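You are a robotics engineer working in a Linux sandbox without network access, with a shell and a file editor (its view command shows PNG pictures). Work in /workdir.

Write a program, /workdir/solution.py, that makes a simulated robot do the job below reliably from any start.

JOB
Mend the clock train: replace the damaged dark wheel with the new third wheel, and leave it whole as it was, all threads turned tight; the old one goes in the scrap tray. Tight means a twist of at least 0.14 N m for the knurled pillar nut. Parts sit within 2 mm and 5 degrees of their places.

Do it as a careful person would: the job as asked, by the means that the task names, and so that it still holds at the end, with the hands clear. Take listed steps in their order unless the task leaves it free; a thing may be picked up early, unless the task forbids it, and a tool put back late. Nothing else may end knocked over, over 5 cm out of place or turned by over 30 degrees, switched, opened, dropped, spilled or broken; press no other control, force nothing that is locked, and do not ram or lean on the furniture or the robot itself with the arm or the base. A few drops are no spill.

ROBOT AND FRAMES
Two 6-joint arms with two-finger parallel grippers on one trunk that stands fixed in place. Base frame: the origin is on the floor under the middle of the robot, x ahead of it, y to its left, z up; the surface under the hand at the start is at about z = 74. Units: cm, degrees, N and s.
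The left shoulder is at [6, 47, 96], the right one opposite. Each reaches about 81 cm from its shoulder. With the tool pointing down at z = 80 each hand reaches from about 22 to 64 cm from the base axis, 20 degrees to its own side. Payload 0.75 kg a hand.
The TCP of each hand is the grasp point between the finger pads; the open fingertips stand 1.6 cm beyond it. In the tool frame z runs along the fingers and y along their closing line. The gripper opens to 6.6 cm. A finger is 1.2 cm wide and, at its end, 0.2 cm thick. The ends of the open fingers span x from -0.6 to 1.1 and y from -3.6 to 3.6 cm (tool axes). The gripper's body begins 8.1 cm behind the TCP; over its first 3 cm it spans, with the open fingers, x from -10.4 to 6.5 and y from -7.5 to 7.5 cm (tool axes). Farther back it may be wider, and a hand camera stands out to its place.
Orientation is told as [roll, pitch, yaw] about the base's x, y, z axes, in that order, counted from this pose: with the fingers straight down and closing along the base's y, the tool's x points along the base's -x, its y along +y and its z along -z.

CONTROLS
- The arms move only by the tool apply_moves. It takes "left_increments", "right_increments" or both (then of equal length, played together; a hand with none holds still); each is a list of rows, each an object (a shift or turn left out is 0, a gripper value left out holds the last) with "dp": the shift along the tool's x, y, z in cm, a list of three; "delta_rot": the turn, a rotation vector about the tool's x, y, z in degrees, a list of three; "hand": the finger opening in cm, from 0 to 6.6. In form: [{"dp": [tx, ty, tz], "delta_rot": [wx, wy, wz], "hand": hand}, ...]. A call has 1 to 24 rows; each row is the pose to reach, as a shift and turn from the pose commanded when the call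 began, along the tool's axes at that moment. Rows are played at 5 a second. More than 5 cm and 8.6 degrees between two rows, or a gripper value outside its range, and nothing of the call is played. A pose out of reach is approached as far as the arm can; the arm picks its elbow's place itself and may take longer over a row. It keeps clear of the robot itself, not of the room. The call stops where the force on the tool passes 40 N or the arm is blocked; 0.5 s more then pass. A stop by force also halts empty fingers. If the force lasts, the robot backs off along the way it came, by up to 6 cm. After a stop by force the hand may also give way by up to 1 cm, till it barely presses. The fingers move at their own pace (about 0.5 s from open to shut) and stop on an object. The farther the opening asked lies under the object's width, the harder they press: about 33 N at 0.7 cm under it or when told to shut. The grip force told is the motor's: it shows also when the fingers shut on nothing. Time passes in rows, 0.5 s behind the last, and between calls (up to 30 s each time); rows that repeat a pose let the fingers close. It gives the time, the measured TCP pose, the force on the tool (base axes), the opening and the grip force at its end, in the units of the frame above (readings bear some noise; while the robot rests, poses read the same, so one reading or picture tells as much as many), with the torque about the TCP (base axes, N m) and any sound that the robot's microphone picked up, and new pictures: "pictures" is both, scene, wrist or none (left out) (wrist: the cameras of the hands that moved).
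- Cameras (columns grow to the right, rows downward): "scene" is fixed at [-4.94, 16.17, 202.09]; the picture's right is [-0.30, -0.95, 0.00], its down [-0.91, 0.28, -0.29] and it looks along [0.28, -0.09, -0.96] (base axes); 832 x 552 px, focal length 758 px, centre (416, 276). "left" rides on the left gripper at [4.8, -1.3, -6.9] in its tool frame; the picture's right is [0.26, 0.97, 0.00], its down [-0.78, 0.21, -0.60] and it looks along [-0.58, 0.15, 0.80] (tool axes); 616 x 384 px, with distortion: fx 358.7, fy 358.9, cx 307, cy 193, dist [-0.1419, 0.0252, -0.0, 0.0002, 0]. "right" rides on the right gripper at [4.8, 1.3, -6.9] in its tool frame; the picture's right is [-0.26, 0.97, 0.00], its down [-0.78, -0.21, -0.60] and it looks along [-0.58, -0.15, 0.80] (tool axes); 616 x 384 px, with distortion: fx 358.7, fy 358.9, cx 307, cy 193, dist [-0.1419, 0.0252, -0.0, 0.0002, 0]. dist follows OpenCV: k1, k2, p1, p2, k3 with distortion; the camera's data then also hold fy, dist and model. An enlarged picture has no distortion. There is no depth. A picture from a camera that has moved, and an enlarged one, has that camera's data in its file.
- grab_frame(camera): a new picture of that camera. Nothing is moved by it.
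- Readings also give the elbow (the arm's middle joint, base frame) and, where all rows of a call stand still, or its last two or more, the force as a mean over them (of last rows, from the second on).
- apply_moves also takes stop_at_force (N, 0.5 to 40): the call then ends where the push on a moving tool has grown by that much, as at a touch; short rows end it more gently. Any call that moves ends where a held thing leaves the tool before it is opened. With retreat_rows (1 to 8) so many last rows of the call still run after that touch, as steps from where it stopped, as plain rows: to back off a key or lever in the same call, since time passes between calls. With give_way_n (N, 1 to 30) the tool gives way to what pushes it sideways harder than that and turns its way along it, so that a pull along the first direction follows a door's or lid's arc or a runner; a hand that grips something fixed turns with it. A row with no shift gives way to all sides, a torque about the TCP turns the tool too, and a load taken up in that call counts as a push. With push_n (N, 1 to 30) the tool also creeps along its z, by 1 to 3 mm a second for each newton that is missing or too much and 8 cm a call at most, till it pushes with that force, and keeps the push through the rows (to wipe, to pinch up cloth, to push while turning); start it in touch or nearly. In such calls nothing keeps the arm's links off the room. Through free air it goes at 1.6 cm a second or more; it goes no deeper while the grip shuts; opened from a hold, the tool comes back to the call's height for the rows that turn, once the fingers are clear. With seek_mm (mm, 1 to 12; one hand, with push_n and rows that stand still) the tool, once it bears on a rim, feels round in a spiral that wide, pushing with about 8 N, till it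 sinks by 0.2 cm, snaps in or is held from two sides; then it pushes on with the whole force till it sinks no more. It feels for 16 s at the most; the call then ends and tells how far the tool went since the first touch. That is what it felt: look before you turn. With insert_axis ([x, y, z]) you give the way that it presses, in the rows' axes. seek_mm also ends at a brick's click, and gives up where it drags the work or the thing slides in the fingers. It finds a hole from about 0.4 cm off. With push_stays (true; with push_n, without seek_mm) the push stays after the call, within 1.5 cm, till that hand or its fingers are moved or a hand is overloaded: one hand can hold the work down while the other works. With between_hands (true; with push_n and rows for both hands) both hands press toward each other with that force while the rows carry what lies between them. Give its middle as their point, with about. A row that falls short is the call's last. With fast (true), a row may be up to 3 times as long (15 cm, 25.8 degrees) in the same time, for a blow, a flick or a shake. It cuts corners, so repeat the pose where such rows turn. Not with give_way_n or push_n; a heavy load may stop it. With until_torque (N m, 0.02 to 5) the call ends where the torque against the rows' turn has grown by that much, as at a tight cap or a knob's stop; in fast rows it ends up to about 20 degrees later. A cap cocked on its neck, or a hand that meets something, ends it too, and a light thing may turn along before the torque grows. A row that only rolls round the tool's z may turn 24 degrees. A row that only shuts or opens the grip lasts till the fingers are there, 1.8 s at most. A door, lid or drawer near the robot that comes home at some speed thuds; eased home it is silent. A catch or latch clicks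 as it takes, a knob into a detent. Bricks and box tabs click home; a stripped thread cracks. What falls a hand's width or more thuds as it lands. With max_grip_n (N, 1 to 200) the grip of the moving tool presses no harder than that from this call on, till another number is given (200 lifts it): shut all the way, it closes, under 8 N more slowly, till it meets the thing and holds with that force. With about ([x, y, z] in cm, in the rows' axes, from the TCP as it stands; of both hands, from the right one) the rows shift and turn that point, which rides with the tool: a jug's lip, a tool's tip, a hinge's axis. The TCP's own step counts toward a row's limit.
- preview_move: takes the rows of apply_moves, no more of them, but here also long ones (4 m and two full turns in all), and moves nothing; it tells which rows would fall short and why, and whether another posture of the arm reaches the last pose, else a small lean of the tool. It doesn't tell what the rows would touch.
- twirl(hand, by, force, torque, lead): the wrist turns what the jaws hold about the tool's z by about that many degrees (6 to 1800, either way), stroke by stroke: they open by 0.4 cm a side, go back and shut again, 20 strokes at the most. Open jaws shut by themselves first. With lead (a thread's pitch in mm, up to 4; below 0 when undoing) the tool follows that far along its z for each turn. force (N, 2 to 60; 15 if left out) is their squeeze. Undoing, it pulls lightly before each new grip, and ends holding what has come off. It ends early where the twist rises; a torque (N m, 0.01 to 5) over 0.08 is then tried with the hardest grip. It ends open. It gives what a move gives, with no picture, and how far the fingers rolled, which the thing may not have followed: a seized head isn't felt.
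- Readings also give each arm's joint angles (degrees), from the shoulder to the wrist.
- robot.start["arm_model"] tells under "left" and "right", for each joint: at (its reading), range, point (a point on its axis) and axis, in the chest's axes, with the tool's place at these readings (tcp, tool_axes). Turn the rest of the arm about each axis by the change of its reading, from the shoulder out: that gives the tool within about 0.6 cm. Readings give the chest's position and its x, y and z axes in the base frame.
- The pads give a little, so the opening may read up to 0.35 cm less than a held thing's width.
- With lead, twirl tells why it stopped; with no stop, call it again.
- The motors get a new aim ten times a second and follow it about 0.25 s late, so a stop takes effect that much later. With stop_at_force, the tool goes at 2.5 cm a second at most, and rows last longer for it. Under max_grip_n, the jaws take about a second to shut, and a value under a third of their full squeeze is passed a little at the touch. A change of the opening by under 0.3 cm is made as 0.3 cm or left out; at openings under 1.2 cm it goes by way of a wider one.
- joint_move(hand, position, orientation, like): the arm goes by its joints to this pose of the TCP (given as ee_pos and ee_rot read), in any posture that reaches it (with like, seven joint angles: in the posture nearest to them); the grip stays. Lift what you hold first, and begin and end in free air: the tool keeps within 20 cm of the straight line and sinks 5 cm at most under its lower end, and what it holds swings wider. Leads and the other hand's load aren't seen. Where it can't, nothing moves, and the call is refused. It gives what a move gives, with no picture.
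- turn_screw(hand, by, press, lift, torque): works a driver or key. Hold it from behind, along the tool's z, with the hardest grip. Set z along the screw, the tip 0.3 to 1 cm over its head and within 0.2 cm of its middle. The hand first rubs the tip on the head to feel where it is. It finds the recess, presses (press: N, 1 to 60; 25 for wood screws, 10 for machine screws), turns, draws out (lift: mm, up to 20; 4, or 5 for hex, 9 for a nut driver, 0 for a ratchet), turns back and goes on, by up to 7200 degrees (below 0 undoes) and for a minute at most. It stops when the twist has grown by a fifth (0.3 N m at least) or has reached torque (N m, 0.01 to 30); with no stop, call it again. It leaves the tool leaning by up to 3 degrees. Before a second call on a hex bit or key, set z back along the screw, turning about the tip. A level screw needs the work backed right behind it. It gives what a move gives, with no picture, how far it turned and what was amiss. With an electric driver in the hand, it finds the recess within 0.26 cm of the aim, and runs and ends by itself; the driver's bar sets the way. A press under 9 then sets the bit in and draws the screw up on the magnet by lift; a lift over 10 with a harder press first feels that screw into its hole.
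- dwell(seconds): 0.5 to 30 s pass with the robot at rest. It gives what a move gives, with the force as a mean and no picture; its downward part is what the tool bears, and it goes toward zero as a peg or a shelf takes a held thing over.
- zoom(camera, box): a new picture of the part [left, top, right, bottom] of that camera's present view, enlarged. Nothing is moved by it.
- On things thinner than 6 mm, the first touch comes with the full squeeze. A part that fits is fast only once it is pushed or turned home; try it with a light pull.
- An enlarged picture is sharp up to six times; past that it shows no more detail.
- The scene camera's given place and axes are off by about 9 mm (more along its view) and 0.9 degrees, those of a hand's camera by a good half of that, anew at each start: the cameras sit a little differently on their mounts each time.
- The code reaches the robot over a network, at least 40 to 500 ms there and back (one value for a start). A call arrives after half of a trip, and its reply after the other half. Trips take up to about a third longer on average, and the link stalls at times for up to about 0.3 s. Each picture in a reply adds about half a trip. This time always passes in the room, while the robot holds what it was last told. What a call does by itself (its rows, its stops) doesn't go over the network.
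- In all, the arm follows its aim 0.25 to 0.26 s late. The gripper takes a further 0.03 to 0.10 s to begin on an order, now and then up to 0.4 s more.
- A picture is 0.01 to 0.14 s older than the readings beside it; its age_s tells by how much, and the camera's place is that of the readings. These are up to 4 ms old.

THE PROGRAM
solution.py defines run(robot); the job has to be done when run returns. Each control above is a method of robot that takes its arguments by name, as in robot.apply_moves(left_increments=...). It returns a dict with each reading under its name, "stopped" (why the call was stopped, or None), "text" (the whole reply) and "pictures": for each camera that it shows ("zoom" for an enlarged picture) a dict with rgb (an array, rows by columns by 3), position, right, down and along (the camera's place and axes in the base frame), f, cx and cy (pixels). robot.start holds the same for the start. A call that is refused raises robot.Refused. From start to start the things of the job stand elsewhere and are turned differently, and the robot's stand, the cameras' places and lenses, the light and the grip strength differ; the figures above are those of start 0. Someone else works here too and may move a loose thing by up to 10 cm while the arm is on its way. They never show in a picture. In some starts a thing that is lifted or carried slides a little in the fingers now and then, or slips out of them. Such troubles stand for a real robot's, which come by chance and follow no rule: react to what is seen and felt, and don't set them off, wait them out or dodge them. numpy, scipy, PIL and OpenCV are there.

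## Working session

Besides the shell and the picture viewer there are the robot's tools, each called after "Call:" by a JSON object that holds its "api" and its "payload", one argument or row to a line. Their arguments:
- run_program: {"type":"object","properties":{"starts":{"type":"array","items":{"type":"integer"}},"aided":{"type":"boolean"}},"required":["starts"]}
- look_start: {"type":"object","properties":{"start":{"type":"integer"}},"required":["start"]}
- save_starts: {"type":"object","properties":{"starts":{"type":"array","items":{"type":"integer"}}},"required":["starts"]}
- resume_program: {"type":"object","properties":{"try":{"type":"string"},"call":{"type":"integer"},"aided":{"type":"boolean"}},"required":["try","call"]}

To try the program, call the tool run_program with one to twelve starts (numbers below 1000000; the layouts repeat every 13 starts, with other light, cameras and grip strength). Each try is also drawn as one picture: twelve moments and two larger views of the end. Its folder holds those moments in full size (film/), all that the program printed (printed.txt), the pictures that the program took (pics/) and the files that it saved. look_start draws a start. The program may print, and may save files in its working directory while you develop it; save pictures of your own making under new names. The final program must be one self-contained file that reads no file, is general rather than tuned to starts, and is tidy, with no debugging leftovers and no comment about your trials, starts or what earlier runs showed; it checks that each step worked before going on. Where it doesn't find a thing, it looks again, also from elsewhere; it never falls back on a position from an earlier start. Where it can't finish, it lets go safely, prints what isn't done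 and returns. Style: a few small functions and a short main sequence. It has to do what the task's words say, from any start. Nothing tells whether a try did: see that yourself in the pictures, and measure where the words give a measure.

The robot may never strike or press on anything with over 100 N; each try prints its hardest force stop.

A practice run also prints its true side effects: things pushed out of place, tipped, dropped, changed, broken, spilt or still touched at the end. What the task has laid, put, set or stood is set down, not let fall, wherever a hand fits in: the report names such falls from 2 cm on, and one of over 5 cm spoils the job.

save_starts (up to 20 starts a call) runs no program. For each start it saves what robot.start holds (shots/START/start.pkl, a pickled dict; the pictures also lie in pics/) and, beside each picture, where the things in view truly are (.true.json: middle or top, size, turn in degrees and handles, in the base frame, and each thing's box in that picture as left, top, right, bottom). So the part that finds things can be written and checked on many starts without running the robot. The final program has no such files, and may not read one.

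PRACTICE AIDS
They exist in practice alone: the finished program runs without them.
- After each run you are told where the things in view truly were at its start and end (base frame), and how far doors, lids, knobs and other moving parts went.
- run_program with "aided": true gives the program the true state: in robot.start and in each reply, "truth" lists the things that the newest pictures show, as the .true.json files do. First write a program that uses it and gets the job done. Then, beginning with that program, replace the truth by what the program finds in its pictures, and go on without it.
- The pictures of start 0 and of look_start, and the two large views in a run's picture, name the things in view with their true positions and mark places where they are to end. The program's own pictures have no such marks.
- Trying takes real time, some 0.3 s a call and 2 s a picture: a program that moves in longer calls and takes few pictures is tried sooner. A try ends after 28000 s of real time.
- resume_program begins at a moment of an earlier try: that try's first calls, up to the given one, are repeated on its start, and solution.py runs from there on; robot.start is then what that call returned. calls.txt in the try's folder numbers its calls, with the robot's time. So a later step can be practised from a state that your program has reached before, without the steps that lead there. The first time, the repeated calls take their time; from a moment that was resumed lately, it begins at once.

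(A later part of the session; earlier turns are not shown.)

```bash
cd /workdir && wc -l src/*.py && cat src/10_geom.py src/20_vision.py
```

```text
  108 src/10_geom.py
  289 src/20_vision.py
  113 src/30_shapes.py
  337 src/40_hand.py
  194 src/50_bench.py
  191 src/60_workshop.py
  115 src/70_plan.py
  299 src/80_steps.py
   81 src/90_main.py
 1727 total
"""Mends the clock train: changes the damaged third wheel for the new one.

Units are cm, degrees and N. Poses are 4 x 4 matrices. The hands find their true place by fitting the
outlines of the movement, of their own fingers and of the part that they hold to their camera's picture.
"""
import contextlib
import copy
import functools

import cv2
import numpy as np
from scipy.optimize import least_squares
from scipy.spatial.transform import Rotation

UP = np.array([0., 0., 1.])
TOOL_DOWN = np.diag([-1., 1., -1.])


class Failed(Exception):
    """A step did not work."""


class Lost(Failed):
    """A part left the fingers."""


# ---------------------------------------------------------------- geometry

def frame(rotation=np.eye(3), position=(0, 0, 0)):
    pose = np.eye(4)
    pose[:3, :3], pose[:3, 3] = rotation, position
    return pose


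def turn(vector):
    return Rotation.from_rotvec(vector, degrees=True).as_matrix()


def turn_of(rotation):
    return Rotation.from_matrix(rotation).as_rotvec(degrees=True)


def inverse(pose):
    return frame(pose[:3, :3].T, -pose[:3, :3].T @ pose[:3, 3])


def carry(pose, points):
    """Where points of a frame are when it has a pose, or each of several."""
    moved = np.asarray(points, float) @ np.swapaxes(pose[..., :3, :3], -1, -2)
    return moved + (pose[:, None, :3, 3] if pose.ndim == 3 else pose[:3, 3])


def unit(vector):
    return np.asarray(vector, float) / np.linalg.norm(vector)


def heading(degrees):
    return np.array([np.cos(np.radians(degrees)), np.sin(np.radians(degrees)), 0.])


def bearing(vector):
    return np.degrees(np.arctan2(vector[1], vector[0]))


def wrap(degrees):
    return (degrees + 180) % 360 - 180


def angle(a, b):
    return np.degrees(np.arccos(np.clip(unit(a) @ unit(b), -1, 1)))


def shifted(pose, shift):
    return frame(pose[:3, :3], pose[:3, 3] + shift)


def nudged(pose, change):
    """The pose shifted by change[:3] and turned about its own origin by change[3:6]."""
    return frame(turn(change[3:6]) @ pose[:3, :3], pose[:3, 3] + change[:3])


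def swung(pose, point, vector):
    """The pose turned about a point."""
    return frame(turn(vector), point - turn(vector) @ point) @ pose


def difference(goal, pose):
    """The change that nudges the pose to the goal."""
    return np.r_[goal[:3, 3] - pose[:3, 3], turn_of(goal[:3, :3] @ pose[:3, :3].T)]


def spun(degrees, position=(0, 0, 0)):
    return frame(turn(UP * degrees), position)


def tool_pose(position, yaw, lean, point=(0, 0, 0)):
    """A point of the tool is at the position, the closing line is level, and the fingers lean toward the yaw."""
    rotation = turn(UP * yaw) @ turn([0, -lean, 0]) @ TOOL_DOWN
    return frame(rotation, position - rotation @ point)


def yaw_of(pose):
    return bearing(pose[:3, 1]) - 90


def ramp(value, low, high):
    return np.clip((value - low) / (high - low), 0, 1)


# ---------------------------------------------------------------- pictures and outline fitting

class View:
    """A picture without distortion, its camera's pose, and a mask of the pixels that count."""

    def __init__(self, picture):
        self.rgb = picture['rgb'].astype(np.float32)
        self.valid = np.ones(self.rgb.shape[:2], np.uint8)
        self.f = float(picture['f'])
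        self.centre = np.array([picture['cx'], picture['cy']]) - .5
        axes = np.c_[picture['right'], picture['down'], picture['along']]
        self.pose = frame(Rotation.from_matrix(axes).as_matrix(), picture['position'])
        self.contrasts = {}
        if 'dist' in picture:
            self.straighten(picture)

    def straighten(self, picture):
        lens = np.array([[self.f, 0, self.centre[0]], [0, picture['fy'], self.centre[1]], [0, 0, 1]])
        margin = np.array([40, 24])
        self.centre = self.centre + margin
        plain = np.array([[self.f, 0, self.centre[0]], [0, self.f, self.centre[1]], [0, 0, 1]])
        size = tuple(int(n) for n in self.rgb.shape[1::-1] + 2 * margin)
        maps = cv2.initUndistortRectifyMap(lens, np.array(picture['dist'], float), None, plain, size, cv2.CV_32FC1)
        self.rgb = cv2.remap(self.rgb, *maps, cv2.INTER_CUBIC, borderMode=cv2.BORDER_REPLICATE).clip(0, 255)
        self.valid = cv2.remap(self.valid, *maps, cv2.INTER_NEAREST)

    def pixels(self, points):
        """Where points given in the camera's frame appear."""
        return points[..., :2] / np.maximum(points[..., 2:], .5) * self.f + self.centre

    def ray(self, pixel):
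        return self.pose[:3, :3] @ np.r_[(np.asarray(pixel) - self.centre) / self.f, 1]

    def project(self, points):
        """Where points of the room appear."""
        return self.pixels(carry(inverse(self.pose), points))

    def without(self, *shapes):
        """The same view, less what shapes in the room cover."""
        view = copy.copy(self)
        view.valid, view.contrasts = self.valid.copy(), {}
        for _, corners in (solid for shape in shapes for solid in shape.solids):
            if carry(inverse(self.pose), corners)[:, 2].max() > 1:
                paint(view.valid, self.project(corners), 2, 0)
        return view

    def share(self, points, material):
        """How much the visible ones of some points in the room look like a material, on average."""
        pixels = self.project(points)
        seen = sample(self.valid, pixels)
        return np.sum(likeness(sample(self.rgb, pixels), material) * seen) / max(seen.sum(), 1)

    def colour(self, points):
        """The usual colour at some points in the room, as a material."""
        return ' '.join(f'{value:.0f}' for value in np.median(sample(self.rgb, self.project(points)), 0))

    def contrast(self, material, step):
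        """For eight directions, how far the material ends at each pixel of the picture thinned by step."""
        if (material, step) not in self.contrasts:
            like = cv2.blur(likeness(self.rgb, material).astype(np.float32), (step, step))[::step, ::step]
            both = np.dstack([like, self.valid[::step, ::step]])
            sides = np.array([cv2.warpAffine(both, np.c_[np.eye(2), 1.3 * heading(45 * k)[:2]], like.shape[::-1])
                              for k in range(8)])
            inner, outer = sides, np.roll(sides, 4, 0)
            self.contrasts[material, step] = (inner[..., 0] - outer[..., 0]) * inner[..., 1] * outer[..., 1]
        return self.contrasts[material, step]


def sample(image, pixels):
    """The image's values at an array of pixel places; 0 outside it."""
    flat = pixels.reshape(-1, 2).astype(np.float32)
    grid = np.resize(flat, (len(flat) // 1000 + 1, 1000, 2))
    values = cv2.remap(image, grid, None, cv2.INTER_LINEAR)
    return values.reshape(-1, *image.shape[2:])[:len(flat)].reshape(pixels.shape[:-1] + image.shape[2:])


def likeness(rgb, material):
    """How much each colour looks like the material, from 0 to 1. A material may also be a colour's three numbers."""
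    if material.startswith('no '):
        return 1 - likeness(rgb, material[3:])
    if material[0].isdigit():
        return ramp(np.linalg.norm(np.log((rgb + 20) / (np.array(material.split(), float) + 20)), axis=-1), .5, .12)
    red, green, blue = np.moveaxis(np.log(rgb + 4), -1, 0)
    warm, yellow, light = red - green - .03, green - blue - .04, rgb.max(-1)
    tint = np.hypot(warm, yellow)
    if material == 'mat':
        return ramp(warm, -.06, -.16)
    if material == 'wood':
        return ramp(warm, -.1, .05)
    if material == 'red':
        return ramp(warm, .45, .65) * ramp(yellow, .45, .3)
    if material == 'brass':
        glare = ramp(light, 195, 225) * ramp(warm, .17, .1) * ramp(yellow, .13, .22)
        return np.maximum(ramp(yellow, .36, .55) * ramp(light, 35, 60), glare)
    if material == 'dark':
        return ramp(warm, -.02, .08) * ramp(warm, .65, .45) * ramp(light, 150, 110)
    if material == 'paper':
        return ramp(tint, .3, .16) * ramp(light, 120, 150)
    if material == 'steel':
        return ramp(tint, .3, .16) * ramp(warm, -.17, -.09) * ramp(light, 55, 95)
    return ramp(tint, .22, .12) * ramp(light, 125, 85)


class Shape:
    """Convex solids, each a material and its corners. A solid hides those before it in the list.

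    One with the material None only hides.
    """

    def __init__(self, solids):
        self.solids = solids
        self.points = np.vstack([corners for _, corners in solids])
        self.ends = np.cumsum([0] + [len(corners) for _, corners in solids])

    def __add__(self, other):
        return Shape(self.solids + other.solids)

    def moved(self, pose):
        return Shape([(material, carry(pose, corners)) for material, corners in self.solids])


def paint(mask, pixels, margin, value):
    hull = cv2.convexHull(pixels.clip(-5000, 5000).round().astype(np.int32))
    cv2.fillConvexPoly(mask, hull, value)
    if margin:
        cv2.polylines(mask, [hull], True, value, 2 * margin)


class Outline:
    """Probes along the visible outline of a shape whose corners appear at the given pixels."""

    def __init__(self, valid, shape, pixels, spacing=4):
        free = valid.copy()
        rows, self.materials = [np.zeros((0, 4))], [material for material, _ in shape.solids]
        for index in reversed(range(len(shape.solids))):
            own = pixels[shape.ends[index]:shape.ends[index + 1]]
            if self.materials[index]:
                rows.append(self.probes(own, shape.ends[index], index, free, spacing))
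            paint(free, own, int(spacing > 3) * 2, 0)
        rows = np.vstack(rows)
        self.first, self.second, self.solid = rows[:, :3].astype(int).T
        self.share = rows[:, 3:]
        along = pixels[self.second] - pixels[self.first]
        self.along = along / np.linalg.norm(along, axis=1, keepdims=True)
        self.normal = self.along[:, ::-1] * [1, -1]

    @staticmethod
    def probes(own, offset, index, free, spacing):
        first = cv2.convexHull(own.astype(np.float32), returnPoints=False)[:, 0]
        second = np.roll(first, -1)
        run = np.r_[0, np.cumsum(np.linalg.norm(own[second] - own[first], axis=1))]
        steps = np.linspace(0, run[-1], int(np.clip(run[-1] / spacing, 16, 1500)), endpoint=False)
        side = np.searchsorted(run, steps, 'right').clip(1, len(first)) - 1
        share = (steps - run[side]) / np.maximum(np.diff(run)[side], 1e-9)
        at = own[first[side]] + share[:, None] * (own[second[side]] - own[first[side]])
        rows = np.c_[first[side] + offset, second[side] + offset, np.full(len(side), index), share]
        return rows[sample(free, at) > 0]

    def at(self, pixels):
        return pixels[self.first] * (1 - self.share) + pixels[self.second] * self.share

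    def likeness(self, colours):
        """For colours in rows, one row a probe: their likeness to that probe's material."""
        result = np.zeros(colours.shape[:-1])
        for index in np.unique(self.solid):
            result[self.solid == index] = likeness(colours[self.solid == index], self.materials[index])
        return result


def find_edges(view, outline, pixels, reach):
    """For each probe, the best edge within reach along its normal, and how sure it is.

    Colours are averaged along the edge in favour of the material, so that a row of teeth reads as its tips.
    """
    at = outline.at(pixels)
    steps = np.arange(-reach - 3, reach + 4)
    line = at[:, None] + steps[:, None] * outline.normal[:, None]
    strip = sample(view.rgb, line[:, :, None] + np.arange(-4.5, 5, 1.5)[:, None] * outline.along[:, None, None])
    weights = (outline.likeness(strip) ** 2 + .03) * [.2, .3, .6, 1, .6, .3, .2]
    colours = np.sum(strip * weights[..., None], 2) / weights.sum(2)[..., None]
    like = outline.likeness(colours)
    slope = np.linalg.norm(colours[:, 2:] - colours[:, :-2], axis=2) / (colours[:, 1:-1].max(2) + 60)
    inner, outer = np.maximum(like[:, :-6], like[:, 1:-5]), np.minimum(like[:, 6:], like[:, 5:-1])
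    peak = (slope[:, 2:-2] >= slope[:, 1:-3]) & (slope[:, 2:-2] >= slope[:, 3:-1])
    score = np.minimum(slope[:, 2:-2], .4) * peak * (inner - outer).clip(0) * sample(view.valid, line[:, 6:])
    best = np.argmax(score * (1 - .5 * (steps[3:-3] / reach) ** 2), 1)
    row = np.arange(len(at))
    before, here, after = (slope[row, best + k] for k in (1, 2, 3))
    fine = ((before - after) / np.minimum(2 * (before + after - 2 * here), -1e-6)).clip(-.5, .5)
    return at + (best - reach + fine)[:, None] * outline.normal, ramp(score[row, best], .01, .08)


class Fit:
    """Fits parameters to outlines. Each term is (view, shape, its corners in the camera's frame by parameters).

    spread is how far each parameter may lie from 0. After the fit, support is the share of the outline
    that lies on edges, count their number and doubt the parameters' covariance.
    """

    def __init__(self, terms, spread, start=None, reaches=(10, 6, 3, 3)):
        self.terms, self.spread = terms, np.asarray(spread, float)
        self.x = np.zeros(len(spread)) if start is None else np.array(start, float)
        for reach in reaches:
            self.matches = [self.match(term, reach) for term in terms]
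            self.solve(max(.7, reach / 5))
        sure = np.concatenate([sure for _, _, sure in self.matches])
        self.count = float(np.sum(sure * (np.abs(self.misses(self.x)) < 1.5)))
        self.support = self.count / max(len(sure), 1)
        self.merit = self.count * self.support

    def match(self, term, reach):
        view, shape, corners = term
        pixels = view.pixels(corners(self.x))
        outline = Outline(cv2.erode(view.valid, np.ones((5, 5), np.uint8), borderValue=0), shape, pixels)
        return (outline, *find_edges(view, outline, pixels, reach))

    def misses(self, x):
        return np.concatenate([np.sum((outline.at(view.pixels(corners(x))) - edges) * outline.normal, 1)
                               for (view, _, corners), (outline, edges, _) in zip(self.terms, self.matches)])

    def solve(self, tolerance):
        sure = np.concatenate([sure for _, _, sure in self.matches])
        prior, misses = np.diag(self.spread ** -2), self.misses(self.x)
        slopes = np.array([(self.misses(self.x + step) - misses) / 1e-4 for step in np.eye(len(self.x)) * 1e-4]).T
        for _ in range(6):
            weighted = slopes.T * (.15 * sure / (1 + (misses / tolerance) ** 2) / tolerance ** 2)
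            self.doubt = np.linalg.inv(weighted @ slopes + prior)
            self.x = self.x - self.doubt @ (weighted @ misses + prior @ self.x)
            misses = self.misses(self.x)


def best_slide(view, shape, pixels, reach, step):
    """The slide across the picture that lays a shape's outline best on its materials' borders, and its score."""
    outline = Outline(np.ones_like(view.valid), shape, pixels, spacing=2 * step)
    span = int(reach / step)
    score = np.zeros((2 * span + 1, 2 * span + 1), np.float32)
    ways = np.round(bearing(outline.normal.T) / 45).astype(int) % 8
    for (x, y), way, solid in zip((outline.at(pixels) / step).round().astype(int) - span, ways, outline.solid):
        patch = view.contrast(outline.materials[solid], step)[way, max(y, 0):y + 2 * span + 1, max(x, 0):x + 2 * span + 1]
        score[max(-y, 0):, max(-x, 0):][:len(patch), :patch.shape[1]] += patch
    score = cv2.GaussianBlur(score, (3, 3), .7) / (len(ways) + 10)
    return (np.array(np.unravel_index(score.argmax(), score.shape)[::-1]) - span) * step, score.max()


def slide_along_table(view, shape_from, pose, reach):
    """Slides a thing by up to reach cm to where the view shows it best: its score, and its pose there.

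    shape_from gives the thing's shape as seen from a point in its own frame.
    """
    shape = shape_from(carry(inverse(pose), view.pose[:3, 3])).moved(pose)
    middle = shape.points.mean(0)
    scale = view.f / max(carry(inverse(view.pose), middle)[2], 5)
    slide, score = best_slide(view, shape, view.project(shape.points), reach * scale, int(.17 * scale + .5) or 1)
    ray = view.ray(view.project(middle) + slide)
    return score, shifted(pose, view.pose[:3, 3] + ray * (middle[2] - view.pose[2, 3]) / ray[2] - middle)


def refine(view, shape_from, pose, pivot, spread, reaches=(8, 5, 3, 3)):
    """Fits a thing's pose, which may change by spread along and about the axes of the pose pivot."""
    shape = shape_from(carry(inverse(pose), view.pose[:3, 3]))
    before, after = inverse(view.pose) @ pivot, inverse(pivot) @ pose
    points = carry(after, shape.points)
    fit = Fit([(view, shape, lambda x: carry(before @ nudged(np.eye(4), x), points))], spread, reaches=reaches)
    fit.pose = pivot @ nudged(np.eye(4), fit.x) @ after
    return fit


def between_pads(view, shape_from, pose, tool, tilts):
    """The pose of a held thing, which may have slid and tilted between the pads, or None."""
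    pads = tool @ frame(position=FINGERTIP - UP * .4)
    fits = [refine(view, shape_from, swung(pose, pads[:3, 3], pads[:3, 1] * tilt), pads, [.3, .05, .3, 1.2, 8, 1.2],
                   (14, 9, 5, 3, 3)) for tilt in tilts]
    fit = max(fits, key=lambda each: each.merit)
    return fit.pose if fit.support > .4 else None


def candidates(view, shape_from, guesses, reach):
    """The guessed poses, each slid to its best place, the likeliest first."""
    slid = [slide_along_table(view, shape_from, pose, reach) for pose in guesses]
    return [pose for _, pose in sorted(slid, key=lambda each: -each[0])]


def locate(view, shape_from, guesses, reach, spread):
    """The best fit of a thing that lies within reach of one of the guessed poses."""
    middle = shape_from(UP * 50).points.mean(0)
    fits = [refine(view, shape_from, pose, frame(position=carry(pose, middle)), spread, (12, 8, 5, 3, 3))
            for pose in candidates(view, shape_from, guesses, reach)[:4]]
    return max(fits, key=lambda fit: fit.merit)
```

```bash
cd /workdir && cat src/30_shapes.py src/40_hand.py
```

```text
# ---------------------------------------------------------------- what the things look like
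# The movement's frame: x along the train from the barrel to the escape wheel, z up from the table top.
# A loose part's frame has its origin in the middle of its underside (a wheel's: at its lower pivot's end).

TABLE = 74.0
PLATE_TOP, WHEEL_SEAT, BRIDGE_SEAT, NUT_SEAT, STUD_TOP = 2.2, 1.6, 7.6, 8.0, 8.95
PILLARS = (-8.7, 8.7)
ARBORS = {'barrel': -4.2, 'centre': -.476, 'third': 2.747, 'escape': 5.58}
DISCS = {'barrel': (3.1, .7, 2.5), 'centre': (2.6, 2.8, 3.05), 'third': (2.2, 3.5, 3.75), 'escape': (1.65, 4.2, 4.45)}
TEETH, OPENINGS = .24, {'third': 1.93, 'escape': 1.3}
CORNERS = [(a, b) for a in (-1, 1) for b in (-1, 1)]
FINGERTIP = np.array([.25, 0, 1.6])


def circle(radius, z, x=0., y=0., sides=24):
    around = np.linspace(0, 2 * np.pi, sides, endpoint=False)
    return np.c_[x + radius * np.cos(around), y + radius * np.sin(around), np.full(sides, z)]


def cylinder(radius, low, high, x=0., y=0., sides=24):
    return np.vstack([circle(radius, z, x, y, sides) for z in (low, high)])


def slab(half_x, half_y, rounding, low, high):
    return np.vstack([cylinder(rounding, low, high, a * (half_x - rounding), b * (half_y - rounding))
                      for a, b in CORNERS])


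def lattice(low, high, spacing=1.3):
    """Points that fill a box."""
    axes = [np.linspace(a, b, int(np.ceil((b - a) / spacing)) + 1) for a, b in zip(low, high)]
    return np.stack(np.meshgrid(*axes), -1).reshape(-1, 3)


GRIPPER_BODY = np.vstack([lattice((-3.5, -7.5, -12), (3.5, 7.5, -8), 2), lattice((-10.4, -2.6, -14), (-4, 2.6, -9.7), 2),
                          lattice((3.5, -2.8, -8.5), (6.5, 2.8, -6)), lattice((-4, -4, -24), (6, 4, -14), 4)])


@functools.cache
def finger_points(gap):
    """Points on both fingers, in the tool's frame."""
    points = []
    for z in np.r_[1.6:-2:-.4, -2:-8:-1]:
        low, high, thick = (np.interp(z, [-4.5, -1.4, 1.6], values)
                            for values in ([-2.3, -1.07, -.25], [2.2, 1.42, .75], [3, 1.33, .15]))
        points += [(x, side * (gap / 2 + y), z) for x in np.linspace(low, high, 5)
                   for y in (0, thick / 2, thick) for side in (-1, 1)]
    return np.array(points)


def fingers_shape(gap):
    """The last 3 cm of both fingers, in the tool's frame; what lies behind only hides."""
    solids = []
    for side in (-1, 1):
        tip = [(x, y, 1.6) for x in (-.25, .75) for y in (0, .15)]
        rear = [(-1.07, .17, -1.4), (1.3, .17, -1.4), (-1.07, 1.33, -1.4), (1.42, 1.33, -1.4)]
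        root = [(x, y, z) for x in (-1.3, 1.6) for y in (0, 1.7) for z in (-1.1, -2.5)]
        root += [(x, y, -4.5) for x in (-2.3, 2.2) for y in (0, 3)]
        for material, corners in (('black', tip + rear), (None, root)):
            solids.append((material, (np.array(corners) + [0, gap / 2, 0]) * [1, side, 1]))
    return Shape(solids)


def jewels_shape(eye=None):
    return Shape([('steel', circle(.38, .4, x)) for x in ARBORS.values()])


def bridge_shape(eye=None):
    return Shape([('brass', slab(9.7, 1, .99, 0, .4))]) + jewels_shape()


def nut_shape(eye=None):
    """Only its top counts, since its side mirrors what is around."""
    top = np.vstack([circle(1.02, 1.4, sides=48), circle(1.05, 1.2, sides=48)])
    return Shape([(None, cylinder(.65, 0, .3)), ('steel', top), ('no steel', circle(.325, 1.4))])


def wheel_shape(name, material, eye):
    """A wheel as seen from a point: the nearer solids come last."""
    radius, low, high = DISCS[name]
    lower = [('steel', cylinder(.15, 0, .6)), ('steel', cylinder(.3, .6, low - .9)),
             ('steel', cylinder(.47, low - .9, low - .2))]
    upper = [(None, cylinder(.5, high, high + .25)), ('steel', cylinder(.3, high + .25, 6)),
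             ('steel', cylinder(.15, 6, 6.4))]
    disc, toward = [(material, cylinder(radius + TEETH, low, high, sides=48))], unit(eye - UP * low)
    if abs(toward[2]) > .35:
        opening = circle(OPENINGS[name], low, sides=48)
        opening[opening[:, :2] @ toward[:2] * toward[2] > 0, 2] = high
        disc.append(('no ' + material, opening))
    return Shape(lower + disc + upper if toward[2] > 0 else upper[::-1] + disc + lower[::-1])


def movement_shape(fitted):
    """The movement with those of 'third', 'escape', 'bridge' and the nuts (named by their x) that are fitted."""
    solids = [('wood', slab(11.2, 5.48, .15, 0, 1))]
    solids += [('steel', circle(.36, 1.15, a * 10.4, b * 4.7)) for a, b in CORNERS]
    solids += [('brass', slab(10, 4.2, 1, 1.8, PLATE_TOP))]
    solids += [('steel', circle(.36, PLATE_TOP, a * 8.6, b * 3)) for a, b in CORNERS]
    wheels = [name for name in ARBORS if name in fitted | {'barrel', 'centre'}]
    solids += [('no brass', circle(.17, PLATE_TOP, ARBORS[name])) for name in ARBORS if name not in wheels]
    for name in wheels:
        radius, low, high = DISCS[name]
        solids += [(None, cylinder(radius + TEETH, WHEEL_SEAT + low, WHEEL_SEAT + high, ARBORS[name])),
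                   (None, cylinder(.35, PLATE_TOP, 8.2, ARBORS[name]))]
    solids += [(None, cylinder(.7, PLATE_TOP, BRIDGE_SEAT, x)) for x in PILLARS]
    if 'bridge' in fitted:
        solids += bridge_shape().moved(frame(position=UP * BRIDGE_SEAT)).solids
    for x in PILLARS:
        stud = np.vstack([cylinder(.3, NUT_SEAT, STUD_TOP - .1, x), circle(.22, STUD_TOP, x)])
        solids += [(None, cylinder(1.15, NUT_SEAT, 9.4, x)) if x in fitted else ('steel', stud)]
    return Shape(solids)

# ---------------------------------------------------------------- the arms

MOVING_JOINTS = [0, 1, 3, 4, 5, 6]
TRUNK_FRONT, TRUNK_TOP = 17.3, 86.


class Chain:
    """An arm's kinematics, from the model that the robot gives."""

    def __init__(self, start, side):
        model = start['arm_model'][side]
        chest = frame(np.array(start['chest axes']).T, start['chest position'])
        self.at, self.limits = (np.array(model[key], float)[MOVING_JOINTS] for key in ('at', 'range'))
        self.points = carry(chest, model['point'])[MOVING_JOINTS]
        self.axes = np.array([unit(chest[:3, :3] @ model['axis'][j]) for j in MOVING_JOINTS])
        self.tool = chest @ frame(Rotation.from_matrix(np.array(model['tool_axes']).T).as_matrix(), model['tcp'])
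        self.shoulder = self.points[1]
        self.arm_length = sum(np.linalg.norm(self.points[b] - self.points[a]) for a, b in ((1, 2), (2, 4)))
        self.hand_length = np.linalg.norm(self.tool[:3, 3] - self.points[4])

    def forward(self, joints):
        """The tool's pose, and its change (as nudged takes it) for a degree of each joint."""
        pose, points, axes = np.eye(4), [], []
        for point, axis, rotation in zip(self.points, self.axes, turn(self.axes * (joints - self.at)[:, None])):
            points.append(carry(pose, point))
            axes.append(pose[:3, :3] @ axis)
            pose = pose @ frame(rotation, point - rotation @ point)
        pose = pose @ self.tool
        return pose, np.c_[np.radians(np.cross(axes, pose[:3, 3] - points)), axes].T

    def slack(self, pose):
        """How much farther the arm could stretch toward the wrist's place."""
        wrist = pose[..., :3, 3] - self.hand_length * pose[..., :3, 2]
        return self.arm_length - np.linalg.norm(wrist - self.shoulder, axis=-1)

    def usual_joints(self, goal):
        """A first guess of the joint angles for a pose."""
        outward = bearing(goal[:3, 3] - self.hand_length * goal[:3, 2] - self.shoulder)
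        sense = np.sign(self.axes[0, 2])
        return np.array([sense * outward, 25, 60, 0, 85, wrap(sense * (outward - yaw_of(goal)))])

    def solve(self, goal, joints):
        """Joint angles near the given ones that reach the goal, or None."""
        if self.slack(goal) < .02:
            return None
        joints = np.array(joints, float)
        for _ in range(25):
            pose, slopes = self.forward(joints)
            miss = difference(goal, pose)
            if np.abs(miss).max() < 1e-3:
                joints[5] = wrap(joints[5])
                inside = np.all((joints > self.limits[:, 0] + 3) & (joints < self.limits[:, 1] - 3))
                return joints if inside else None
            step = np.linalg.solve(slopes.T @ slopes + 1e-7 * np.eye(6), slopes.T @ miss)
            joints += step * min(1, 25 / np.abs(step).max())
            joints[2] = max(joints[2], 3)
        return None


class Hand:
    """One arm with its gripper and camera.

    The readings are off, so their error is learnt from pictures of the movement: joint offsets, a shift
    of the base, and a rest that holds only near the last picture. The joints stick, so each is aimed beyond
    its goal by the lag that it has shown in that direction.
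    """
    ERROR_SPREAD = np.r_[1.5, 1.5, 1.5, 3, 3, 3, 1.8, 1.8, .5, .07, .07, .07, .25, .25, .25]

    def __init__(self, robot, side):
        self.robot, self.side = robot, side
        self.chain = Chain(robot.start, side)
        self.error, self.error_doubt = np.zeros(15), np.diag(self.ERROR_SPREAD ** 2)
        self.lag = np.array([[-.29, -1.8, -.85, -.1, -.08, -.25], [.29, -.45, -.15, .1, .08, .25]])
        self.take(robot.start)
        self.aim = None
        self.last_sight = self.reading
        self.first_view = View(robot.start['pictures'][side])
        self.mount = inverse(self.reading) @ self.first_view.pose
        self.home = tool_pose(self.chain.shoulder + (38, 0, 13), 0, 0)
        self.part, self.hold = None, None

    def take(self, reply):
        value = {key[len(self.side) + 1:]: item for key, item in reply.items() if key.startswith(self.side + '_')}
        self.reply = reply
        self.reading = frame(Rotation.from_euler('xyz', value['ee_rot'], degrees=True).as_matrix() @ TOOL_DOWN,
                             value['ee_pos'])
        self.gap, self.squeeze = value['finger_gap'], value['grasp_force']
        self.force, self.torque = np.array(value['wrist_force']), np.array(value['ft_torque'])
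        joints = np.array(value['joint angles'])[MOVING_JOINTS]
        finer = self.chain.solve(self.reading, joints)
        self.joints = joints if finer is None or np.abs(finer - joints).max() > 1 else finer

    def error_map(self, joints):
        return np.c_[self.chain.forward(joints)[1], np.eye(6)[:, :3], np.eye(6)]

    @property
    def pose(self):
        """Where the tool truly is."""
        return nudged(self.reading, self.error_map(self.joints) @ self.error)

    def pose_at(self, joints):
        return nudged(self.chain.forward(joints)[0], self.error_map(joints) @ self.error)

    def clear_of_trunk(self, joints, gap):
        points = carry(self.chain.forward(joints)[0], np.vstack([finger_points(round(gap, 1)), GRIPPER_BODY]))
        return not np.any((points[:, 0] < TRUNK_FRONT) & (points[:, 2] < TRUNK_TOP))

    def lowest_points(self):
        """Points on the fingers and their load, in the tool's frame."""
        return np.vstack([finger_points(round(self.gap, 1))] + ([self.load.points] if self.part else []))

    @property
    def load(self):
        """The shape of the part that is held, in the tool's frame."""
        return self.part.shape(carry(inverse(self.hold), self.mount[:3, 3])).moved(self.hold)

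    def joints_for(self, goal, near=None):
        """The joint readings at which the tool is truly at the goal, or None."""
        joints = self.chain.usual_joints(goal) if near is None else near
        for _ in range(3 if near is None else 2):
            if joints is not None:
                joints = self.chain.solve(nudged(goal, -self.error_map(joints) @ self.error), joints)
        return joints

    def doubt_here(self):
        """Lets the local part of the error fade with the way gone since the last picture."""
        gone = difference(self.reading, self.last_sight)
        keep = np.r_[np.ones(9), np.full(6, .9 * np.exp(-np.linalg.norm(gone / [8, 8, 8, 30, 30, 30])))]
        self.error = self.error * keep
        self.error_doubt = self.error_doubt * np.outer(keep, keep) + np.diag((1 - keep ** 2) * self.ERROR_SPREAD ** 2)
        self.last_sight = self.reading
        slopes = self.error_map(self.joints)
        return slopes @ self.error_doubt @ slopes.T

    def learn(self, change, doubt):
        """Takes in that the tool was seen at nudged(self.pose, change)."""
        slopes = self.error_map(self.joints)
        gain = self.error_doubt @ slopes.T @ np.linalg.inv(slopes @ self.error_doubt @ slopes.T + doubt)
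        self.error = self.error + gain @ change
        self.error_doubt = self.error_doubt - gain @ slopes @ self.error_doubt

    def jump(self, pose):
        """Goes to a pose as read, which makes the commanded pose known."""
        angles = Rotation.from_matrix(pose[:3, :3] @ TOOL_DOWN).as_euler('xyz', degrees=True)
        like = np.insert(self.joints, 2, 0).tolist()
        self.take(self.robot.joint_move(hand=self.side, position=pose[:3, 3].tolist(), orientation=angles.tolist(),
                                        like=like))
        self.aim = self.chain.solve(pose, self.joints)

    def stay(self):
        """Makes the commanded pose known again, as one that leaves the joints where they are."""
        self.jump(self.chain.forward(self.joints + self.lag.mean(0))[0])

    def play(self, aims, gap=None, fast=False, **options):
        """Commands a row for each set of joint angles, more where the step is long; tells whether all were played."""
        rows, start = [], self.aim
        for aim in aims:
            count = self.rows_between(start, aim, *((13, 25.4) if fast else (4.6, 8.2)))
            rows += list(np.linspace(start, aim, count + 1)[1:])
            start = aim
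        for first in range(0, len(rows), 24):
            back = inverse(self.chain.forward(self.aim)[0])
            steps = [back @ self.chain.forward(row)[0] for row in rows[first:first + 24]]
            increments = [{'dp': step[:3, 3].tolist(), 'delta_rot': turn_of(step[:3, :3]).tolist(),
                           **({} if gap is None else {'hand': float(gap)})} for step in steps]
            self.take(self.robot.apply_moves(**{self.side + '_increments': increments}, fast=fast, **options))
            self.aim, stopped = rows[first:first + 24][-1], self.reply['stopped']
            if stopped or 'push_n' in options:
                self.stay()
            if self.part and gap is None and self.gap < self.part.width - .4:
                raise Lost(f'the {self.part.name} slipped out of the fingers')
            if stopped:
                return False
        return True

    def rows_between(self, start, end, shift, swing):
        """How many rows it takes from one set of joint angles to another, by at most so much a row."""
        poses = [self.chain.forward(q)[0] for q in np.linspace(start, end, int(np.abs(end - start).max() / 30) + 2)]
        steps = np.array([difference(b, a) for a, b in zip(poses, poses[1:])])
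        size = max(np.linalg.norm(steps[:, :3], axis=1).max() / shift, np.linalg.norm(steps[:, 3:], axis=1).max() / swing)
        return max(1, int(np.ceil(size * len(steps) * (1 if len(steps) == 1 and size <= 1 else 1.06))))

    def aim_at(self, joints, before):
        """What to command to get from one set of joint angles to another."""
        return joints + self.lag.mean(0) + np.clip((joints - before) / .03, -1, 1) * (self.lag[1] - self.lag[0]) / 2

    def note_lag(self, before, ways):
        """Learns from the joints that were to move in free air, each up (1) or down (-1)."""
        for j in np.flatnonzero(ways):
            edge = int(ways[j] > 0)
            change = self.aim[j] - self.joints[j] - self.lag[edge, j]
            if (self.joints[j] - before[j]) * ways[j] > .1 or change * ways[j] > 0 or j > 2:
                self.lag[edge, j] += .35 * np.clip(change, -.6, .6)
                self.lag[1 - edge, j] += (.35 if j > 2 else .15) * np.clip(change, -.6, .6)

    def aims_along(self, path, least=0.):
        """What to command for a path of joint angles; a joint that moves by less than least in all is left slack."""
        return [self.aim_at(b, np.where(np.ptp(path, axis=0) > least, a, b)) for a, b in zip(path, path[1:])]

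    def follow(self, path, speed=4., free=True, **options):
        """Goes through a list of joint angles, by speed cm a row."""
        rows = [self.joints]
        for joints in path:
            count = self.rows_between(rows[-1], joints, speed, min(7.5, 4 * speed))
            rows += list(np.linspace(rows[-1], joints, count + 1)[1:])
        aims = self.aims_along(rows)
        done = self.play(aims + aims[-1:], **options)
        if free and (not done or np.abs(self.joints - path[-1]).max() > 5):
            self.stay()
            raise Failed(f'the {self.side} arm was held up on its way')
        if free:
            last_leg = path[-1] - ([rows[0]] + list(path))[-2]
            self.note_lag(rows[0], np.sign(last_leg) * (np.abs(last_leg) > .3))
        return done

    def straight(self, start, goal, joints):
        """The joint angles along the straight way between two true poses, or None."""
        way, path = difference(goal, start), [joints]
        count = int(max(np.linalg.norm(way[:3]) / 3, np.linalg.norm(way[3:]) / 8)) + 1
        for share in np.arange(1, count + 1) / count:
            path.append(self.joints_for(nudged(start, way * share), path[-1]))
            if path[-1] is None:
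                return None
        return path[1:]

    def line(self, goal, **options):
        """Goes straight to a true pose."""
        path = self.straight(self.pose, goal, self.joints)
        if path is None:
            raise Failed(f'a place is out of the {self.side} arm\'s reach')
        return self.follow(path, **options)

    def slopes_at(self, point):
        """How a point of the tool shifts, and how the tool turns, for a degree of each joint."""
        pose, slopes = self.chain.forward(self.joints)
        slopes[:3] += np.radians(np.cross(slopes[3:].T, pose[:3, :3] @ point)).T
        return slopes

    def settle(self, goal, point=FINGERTIP, across=.07, height=.12, twist=1.5, tries=5):
        """Brings a point of the tool to its place in the goal pose; the wrist takes up what the arm cannot."""
        target = carry(goal, point)
        for _ in range(tries):
            pose = self.pose
            miss = np.r_[target - carry(pose, point), difference(goal, pose)[3:]]
            if np.linalg.norm(miss[:2]) < across and abs(miss[2]) < height and np.linalg.norm(miss[3:]) < twist:
                return True
            step = self.best_step(self.slopes_at(point), miss, np.r_[across / 3, across / 3, height, [twist / 2] * 3])
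            before = self.joints
            if not self.play([self.aim_at(before + step, before)]):
                return False
            self.note_lag(before, np.sign(step))
        return False

    @staticmethod
    def best_step(slopes, miss, tolerance):
        """The joint step that best cancels a miss, leaving out the joints that would have too little to do."""
        least, used = np.array([.15, .15, .25, 0, 0, .3]), np.ones(6, bool)
        while True:
            step = np.zeros(6)
            step[used] = np.linalg.lstsq(slopes[:, used] / tolerance[:, None], miss / tolerance, rcond=None)[0]
            idle = used & (np.abs(step) < least)
            if not idle.any():
                return step
            used[np.argmax(np.where(idle, 1 - np.abs(step) / (least + 1e-9), -1))] = False

    def grip(self, gap):
        self.play([self.aim] * 2, gap)

    def seize(self, part, grasp):
        """Notes that the fingers have shut on a part, which they were to take with a grasp."""
        slide = difference(inverse(self.pose) @ part.pose, inverse(grasp)) * [1, 0, 1, 0, 1, 0]
        self.part, self.hold = part, nudged(inverse(grasp), slide)

    def picture(self):
        view = View(self.robot.grab_frame(camera=self.side)['pictures'][self.side])
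        view.pose = self.pose @ self.mount
        return view

    def unhidden(self, view):
        """A picture of this hand less what the fingers and their load hide."""
        shape = fingers_shape(self.gap) + self.load if self.part else fingers_shape(self.gap)
        return view.without(shape.moved(self.pose))

    def find_mount(self, views):
        """Finds how the camera sits, from the open fingers in its pictures."""
        shape, given = fingers_shape(self.gap), self.mount
        trials = []
        for depth in np.arange(-1.5, 1.6, .3):
            points = carry(inverse(shifted(given, given[:3, 2] * depth)), shape.points)
            for view in views:
                slide, score = best_slide(view, shape, view.pixels(points), 64, 3)
                trials.append((score, given[:3, 2] * depth - given[:3, :2] @ slide / view.f * points[0, 2]))
        terms = [(view, shape, lambda x: carry(inverse(nudged(given, x)), shape.points)) for view in views]
        fits = [Fit(terms, [.6] * 3 + [.35] * 3, np.r_[shift, 0, 0, 0], (16, 10, 5, 3, 3))
                for _, shift in sorted(trials, key=lambda trial: -trial[0])[:4]]
        best = max(fits, key=lambda fit: fit.support)
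        if best.support > .6:
            self.mount = nudged(given, best.x)
        return best.support > .6

    def sight(self, view, shape):
        """Corrects the tool's place, and the view's, from a picture of a shape that stands in the room."""
        spread = np.sqrt(np.diag(self.doubt_here())) + [.08, .08, .08, .3, .3, .3]
        pose, seen = self.pose, self.unhidden(view)
        terms = [(seen, shape, lambda x: carry(inverse(nudged(pose, x) @ self.mount), shape.points))]
        fits = [Fit(terms, spread, reaches=(8, 5, 3, 3))]
        lost = spread[3:].max() > 1.5
        if lost or fits[0].support < .5:
            for yaw in (-7, -3.5, 0, 3.5, 7) if lost else (0,):
                turned = swung(pose, shape.points.mean(0), UP * yaw)
                pixels = seen.pixels(terms[0][2](difference(turned, pose)))
                slide, _ = best_slide(seen, shape, pixels, 130 if lost else 40, 4)
                camera = turned @ self.mount
                swing = camera[:3, :2] @ np.degrees([slide[1], -slide[0]]) / view.f
                start = difference(swung(turned, camera[:3, 3], swing), pose)
                fits.append(Fit(terms, spread + [.2, .2, .2, .7, .7, .7], start, (20, 12, 8, 5, 3, 3)))
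        fit = max(fits, key=lambda each: each.merit)
        if fit.support < (.55 if lost else .4) or fit.count < (120 if lost else 20):
            return False
        self.learn(fit.x, fit.doubt + np.diag([.01, .01, .01, .03, .03, .03]) ** 2)
        view.pose = self.pose @ self.mount
        return True

    def gauge(self, view):
        """Measures how the held part sits between the pads; tells whether it was seen well enough."""
        seen = self.part.seen_in(self, view, self.pose @ self.hold)
        if seen is not None:
            self.hold = inverse(self.pose) @ seen
        return seen is not None

    def feel(self, point, place):
        """Corrects the tool's place from the fingers having shut on something fixed, midway between them."""
        self.doubt_here()
        across = np.r_[self.pose[:3, 1], 0, 0, 0]
        miss = (place - carry(self.pose, point)) @ across[:3]
        self.learn(miss * across, 1e3 * (np.eye(6) - np.outer(across, across)) + .06 ** 2 * np.eye(6))
```

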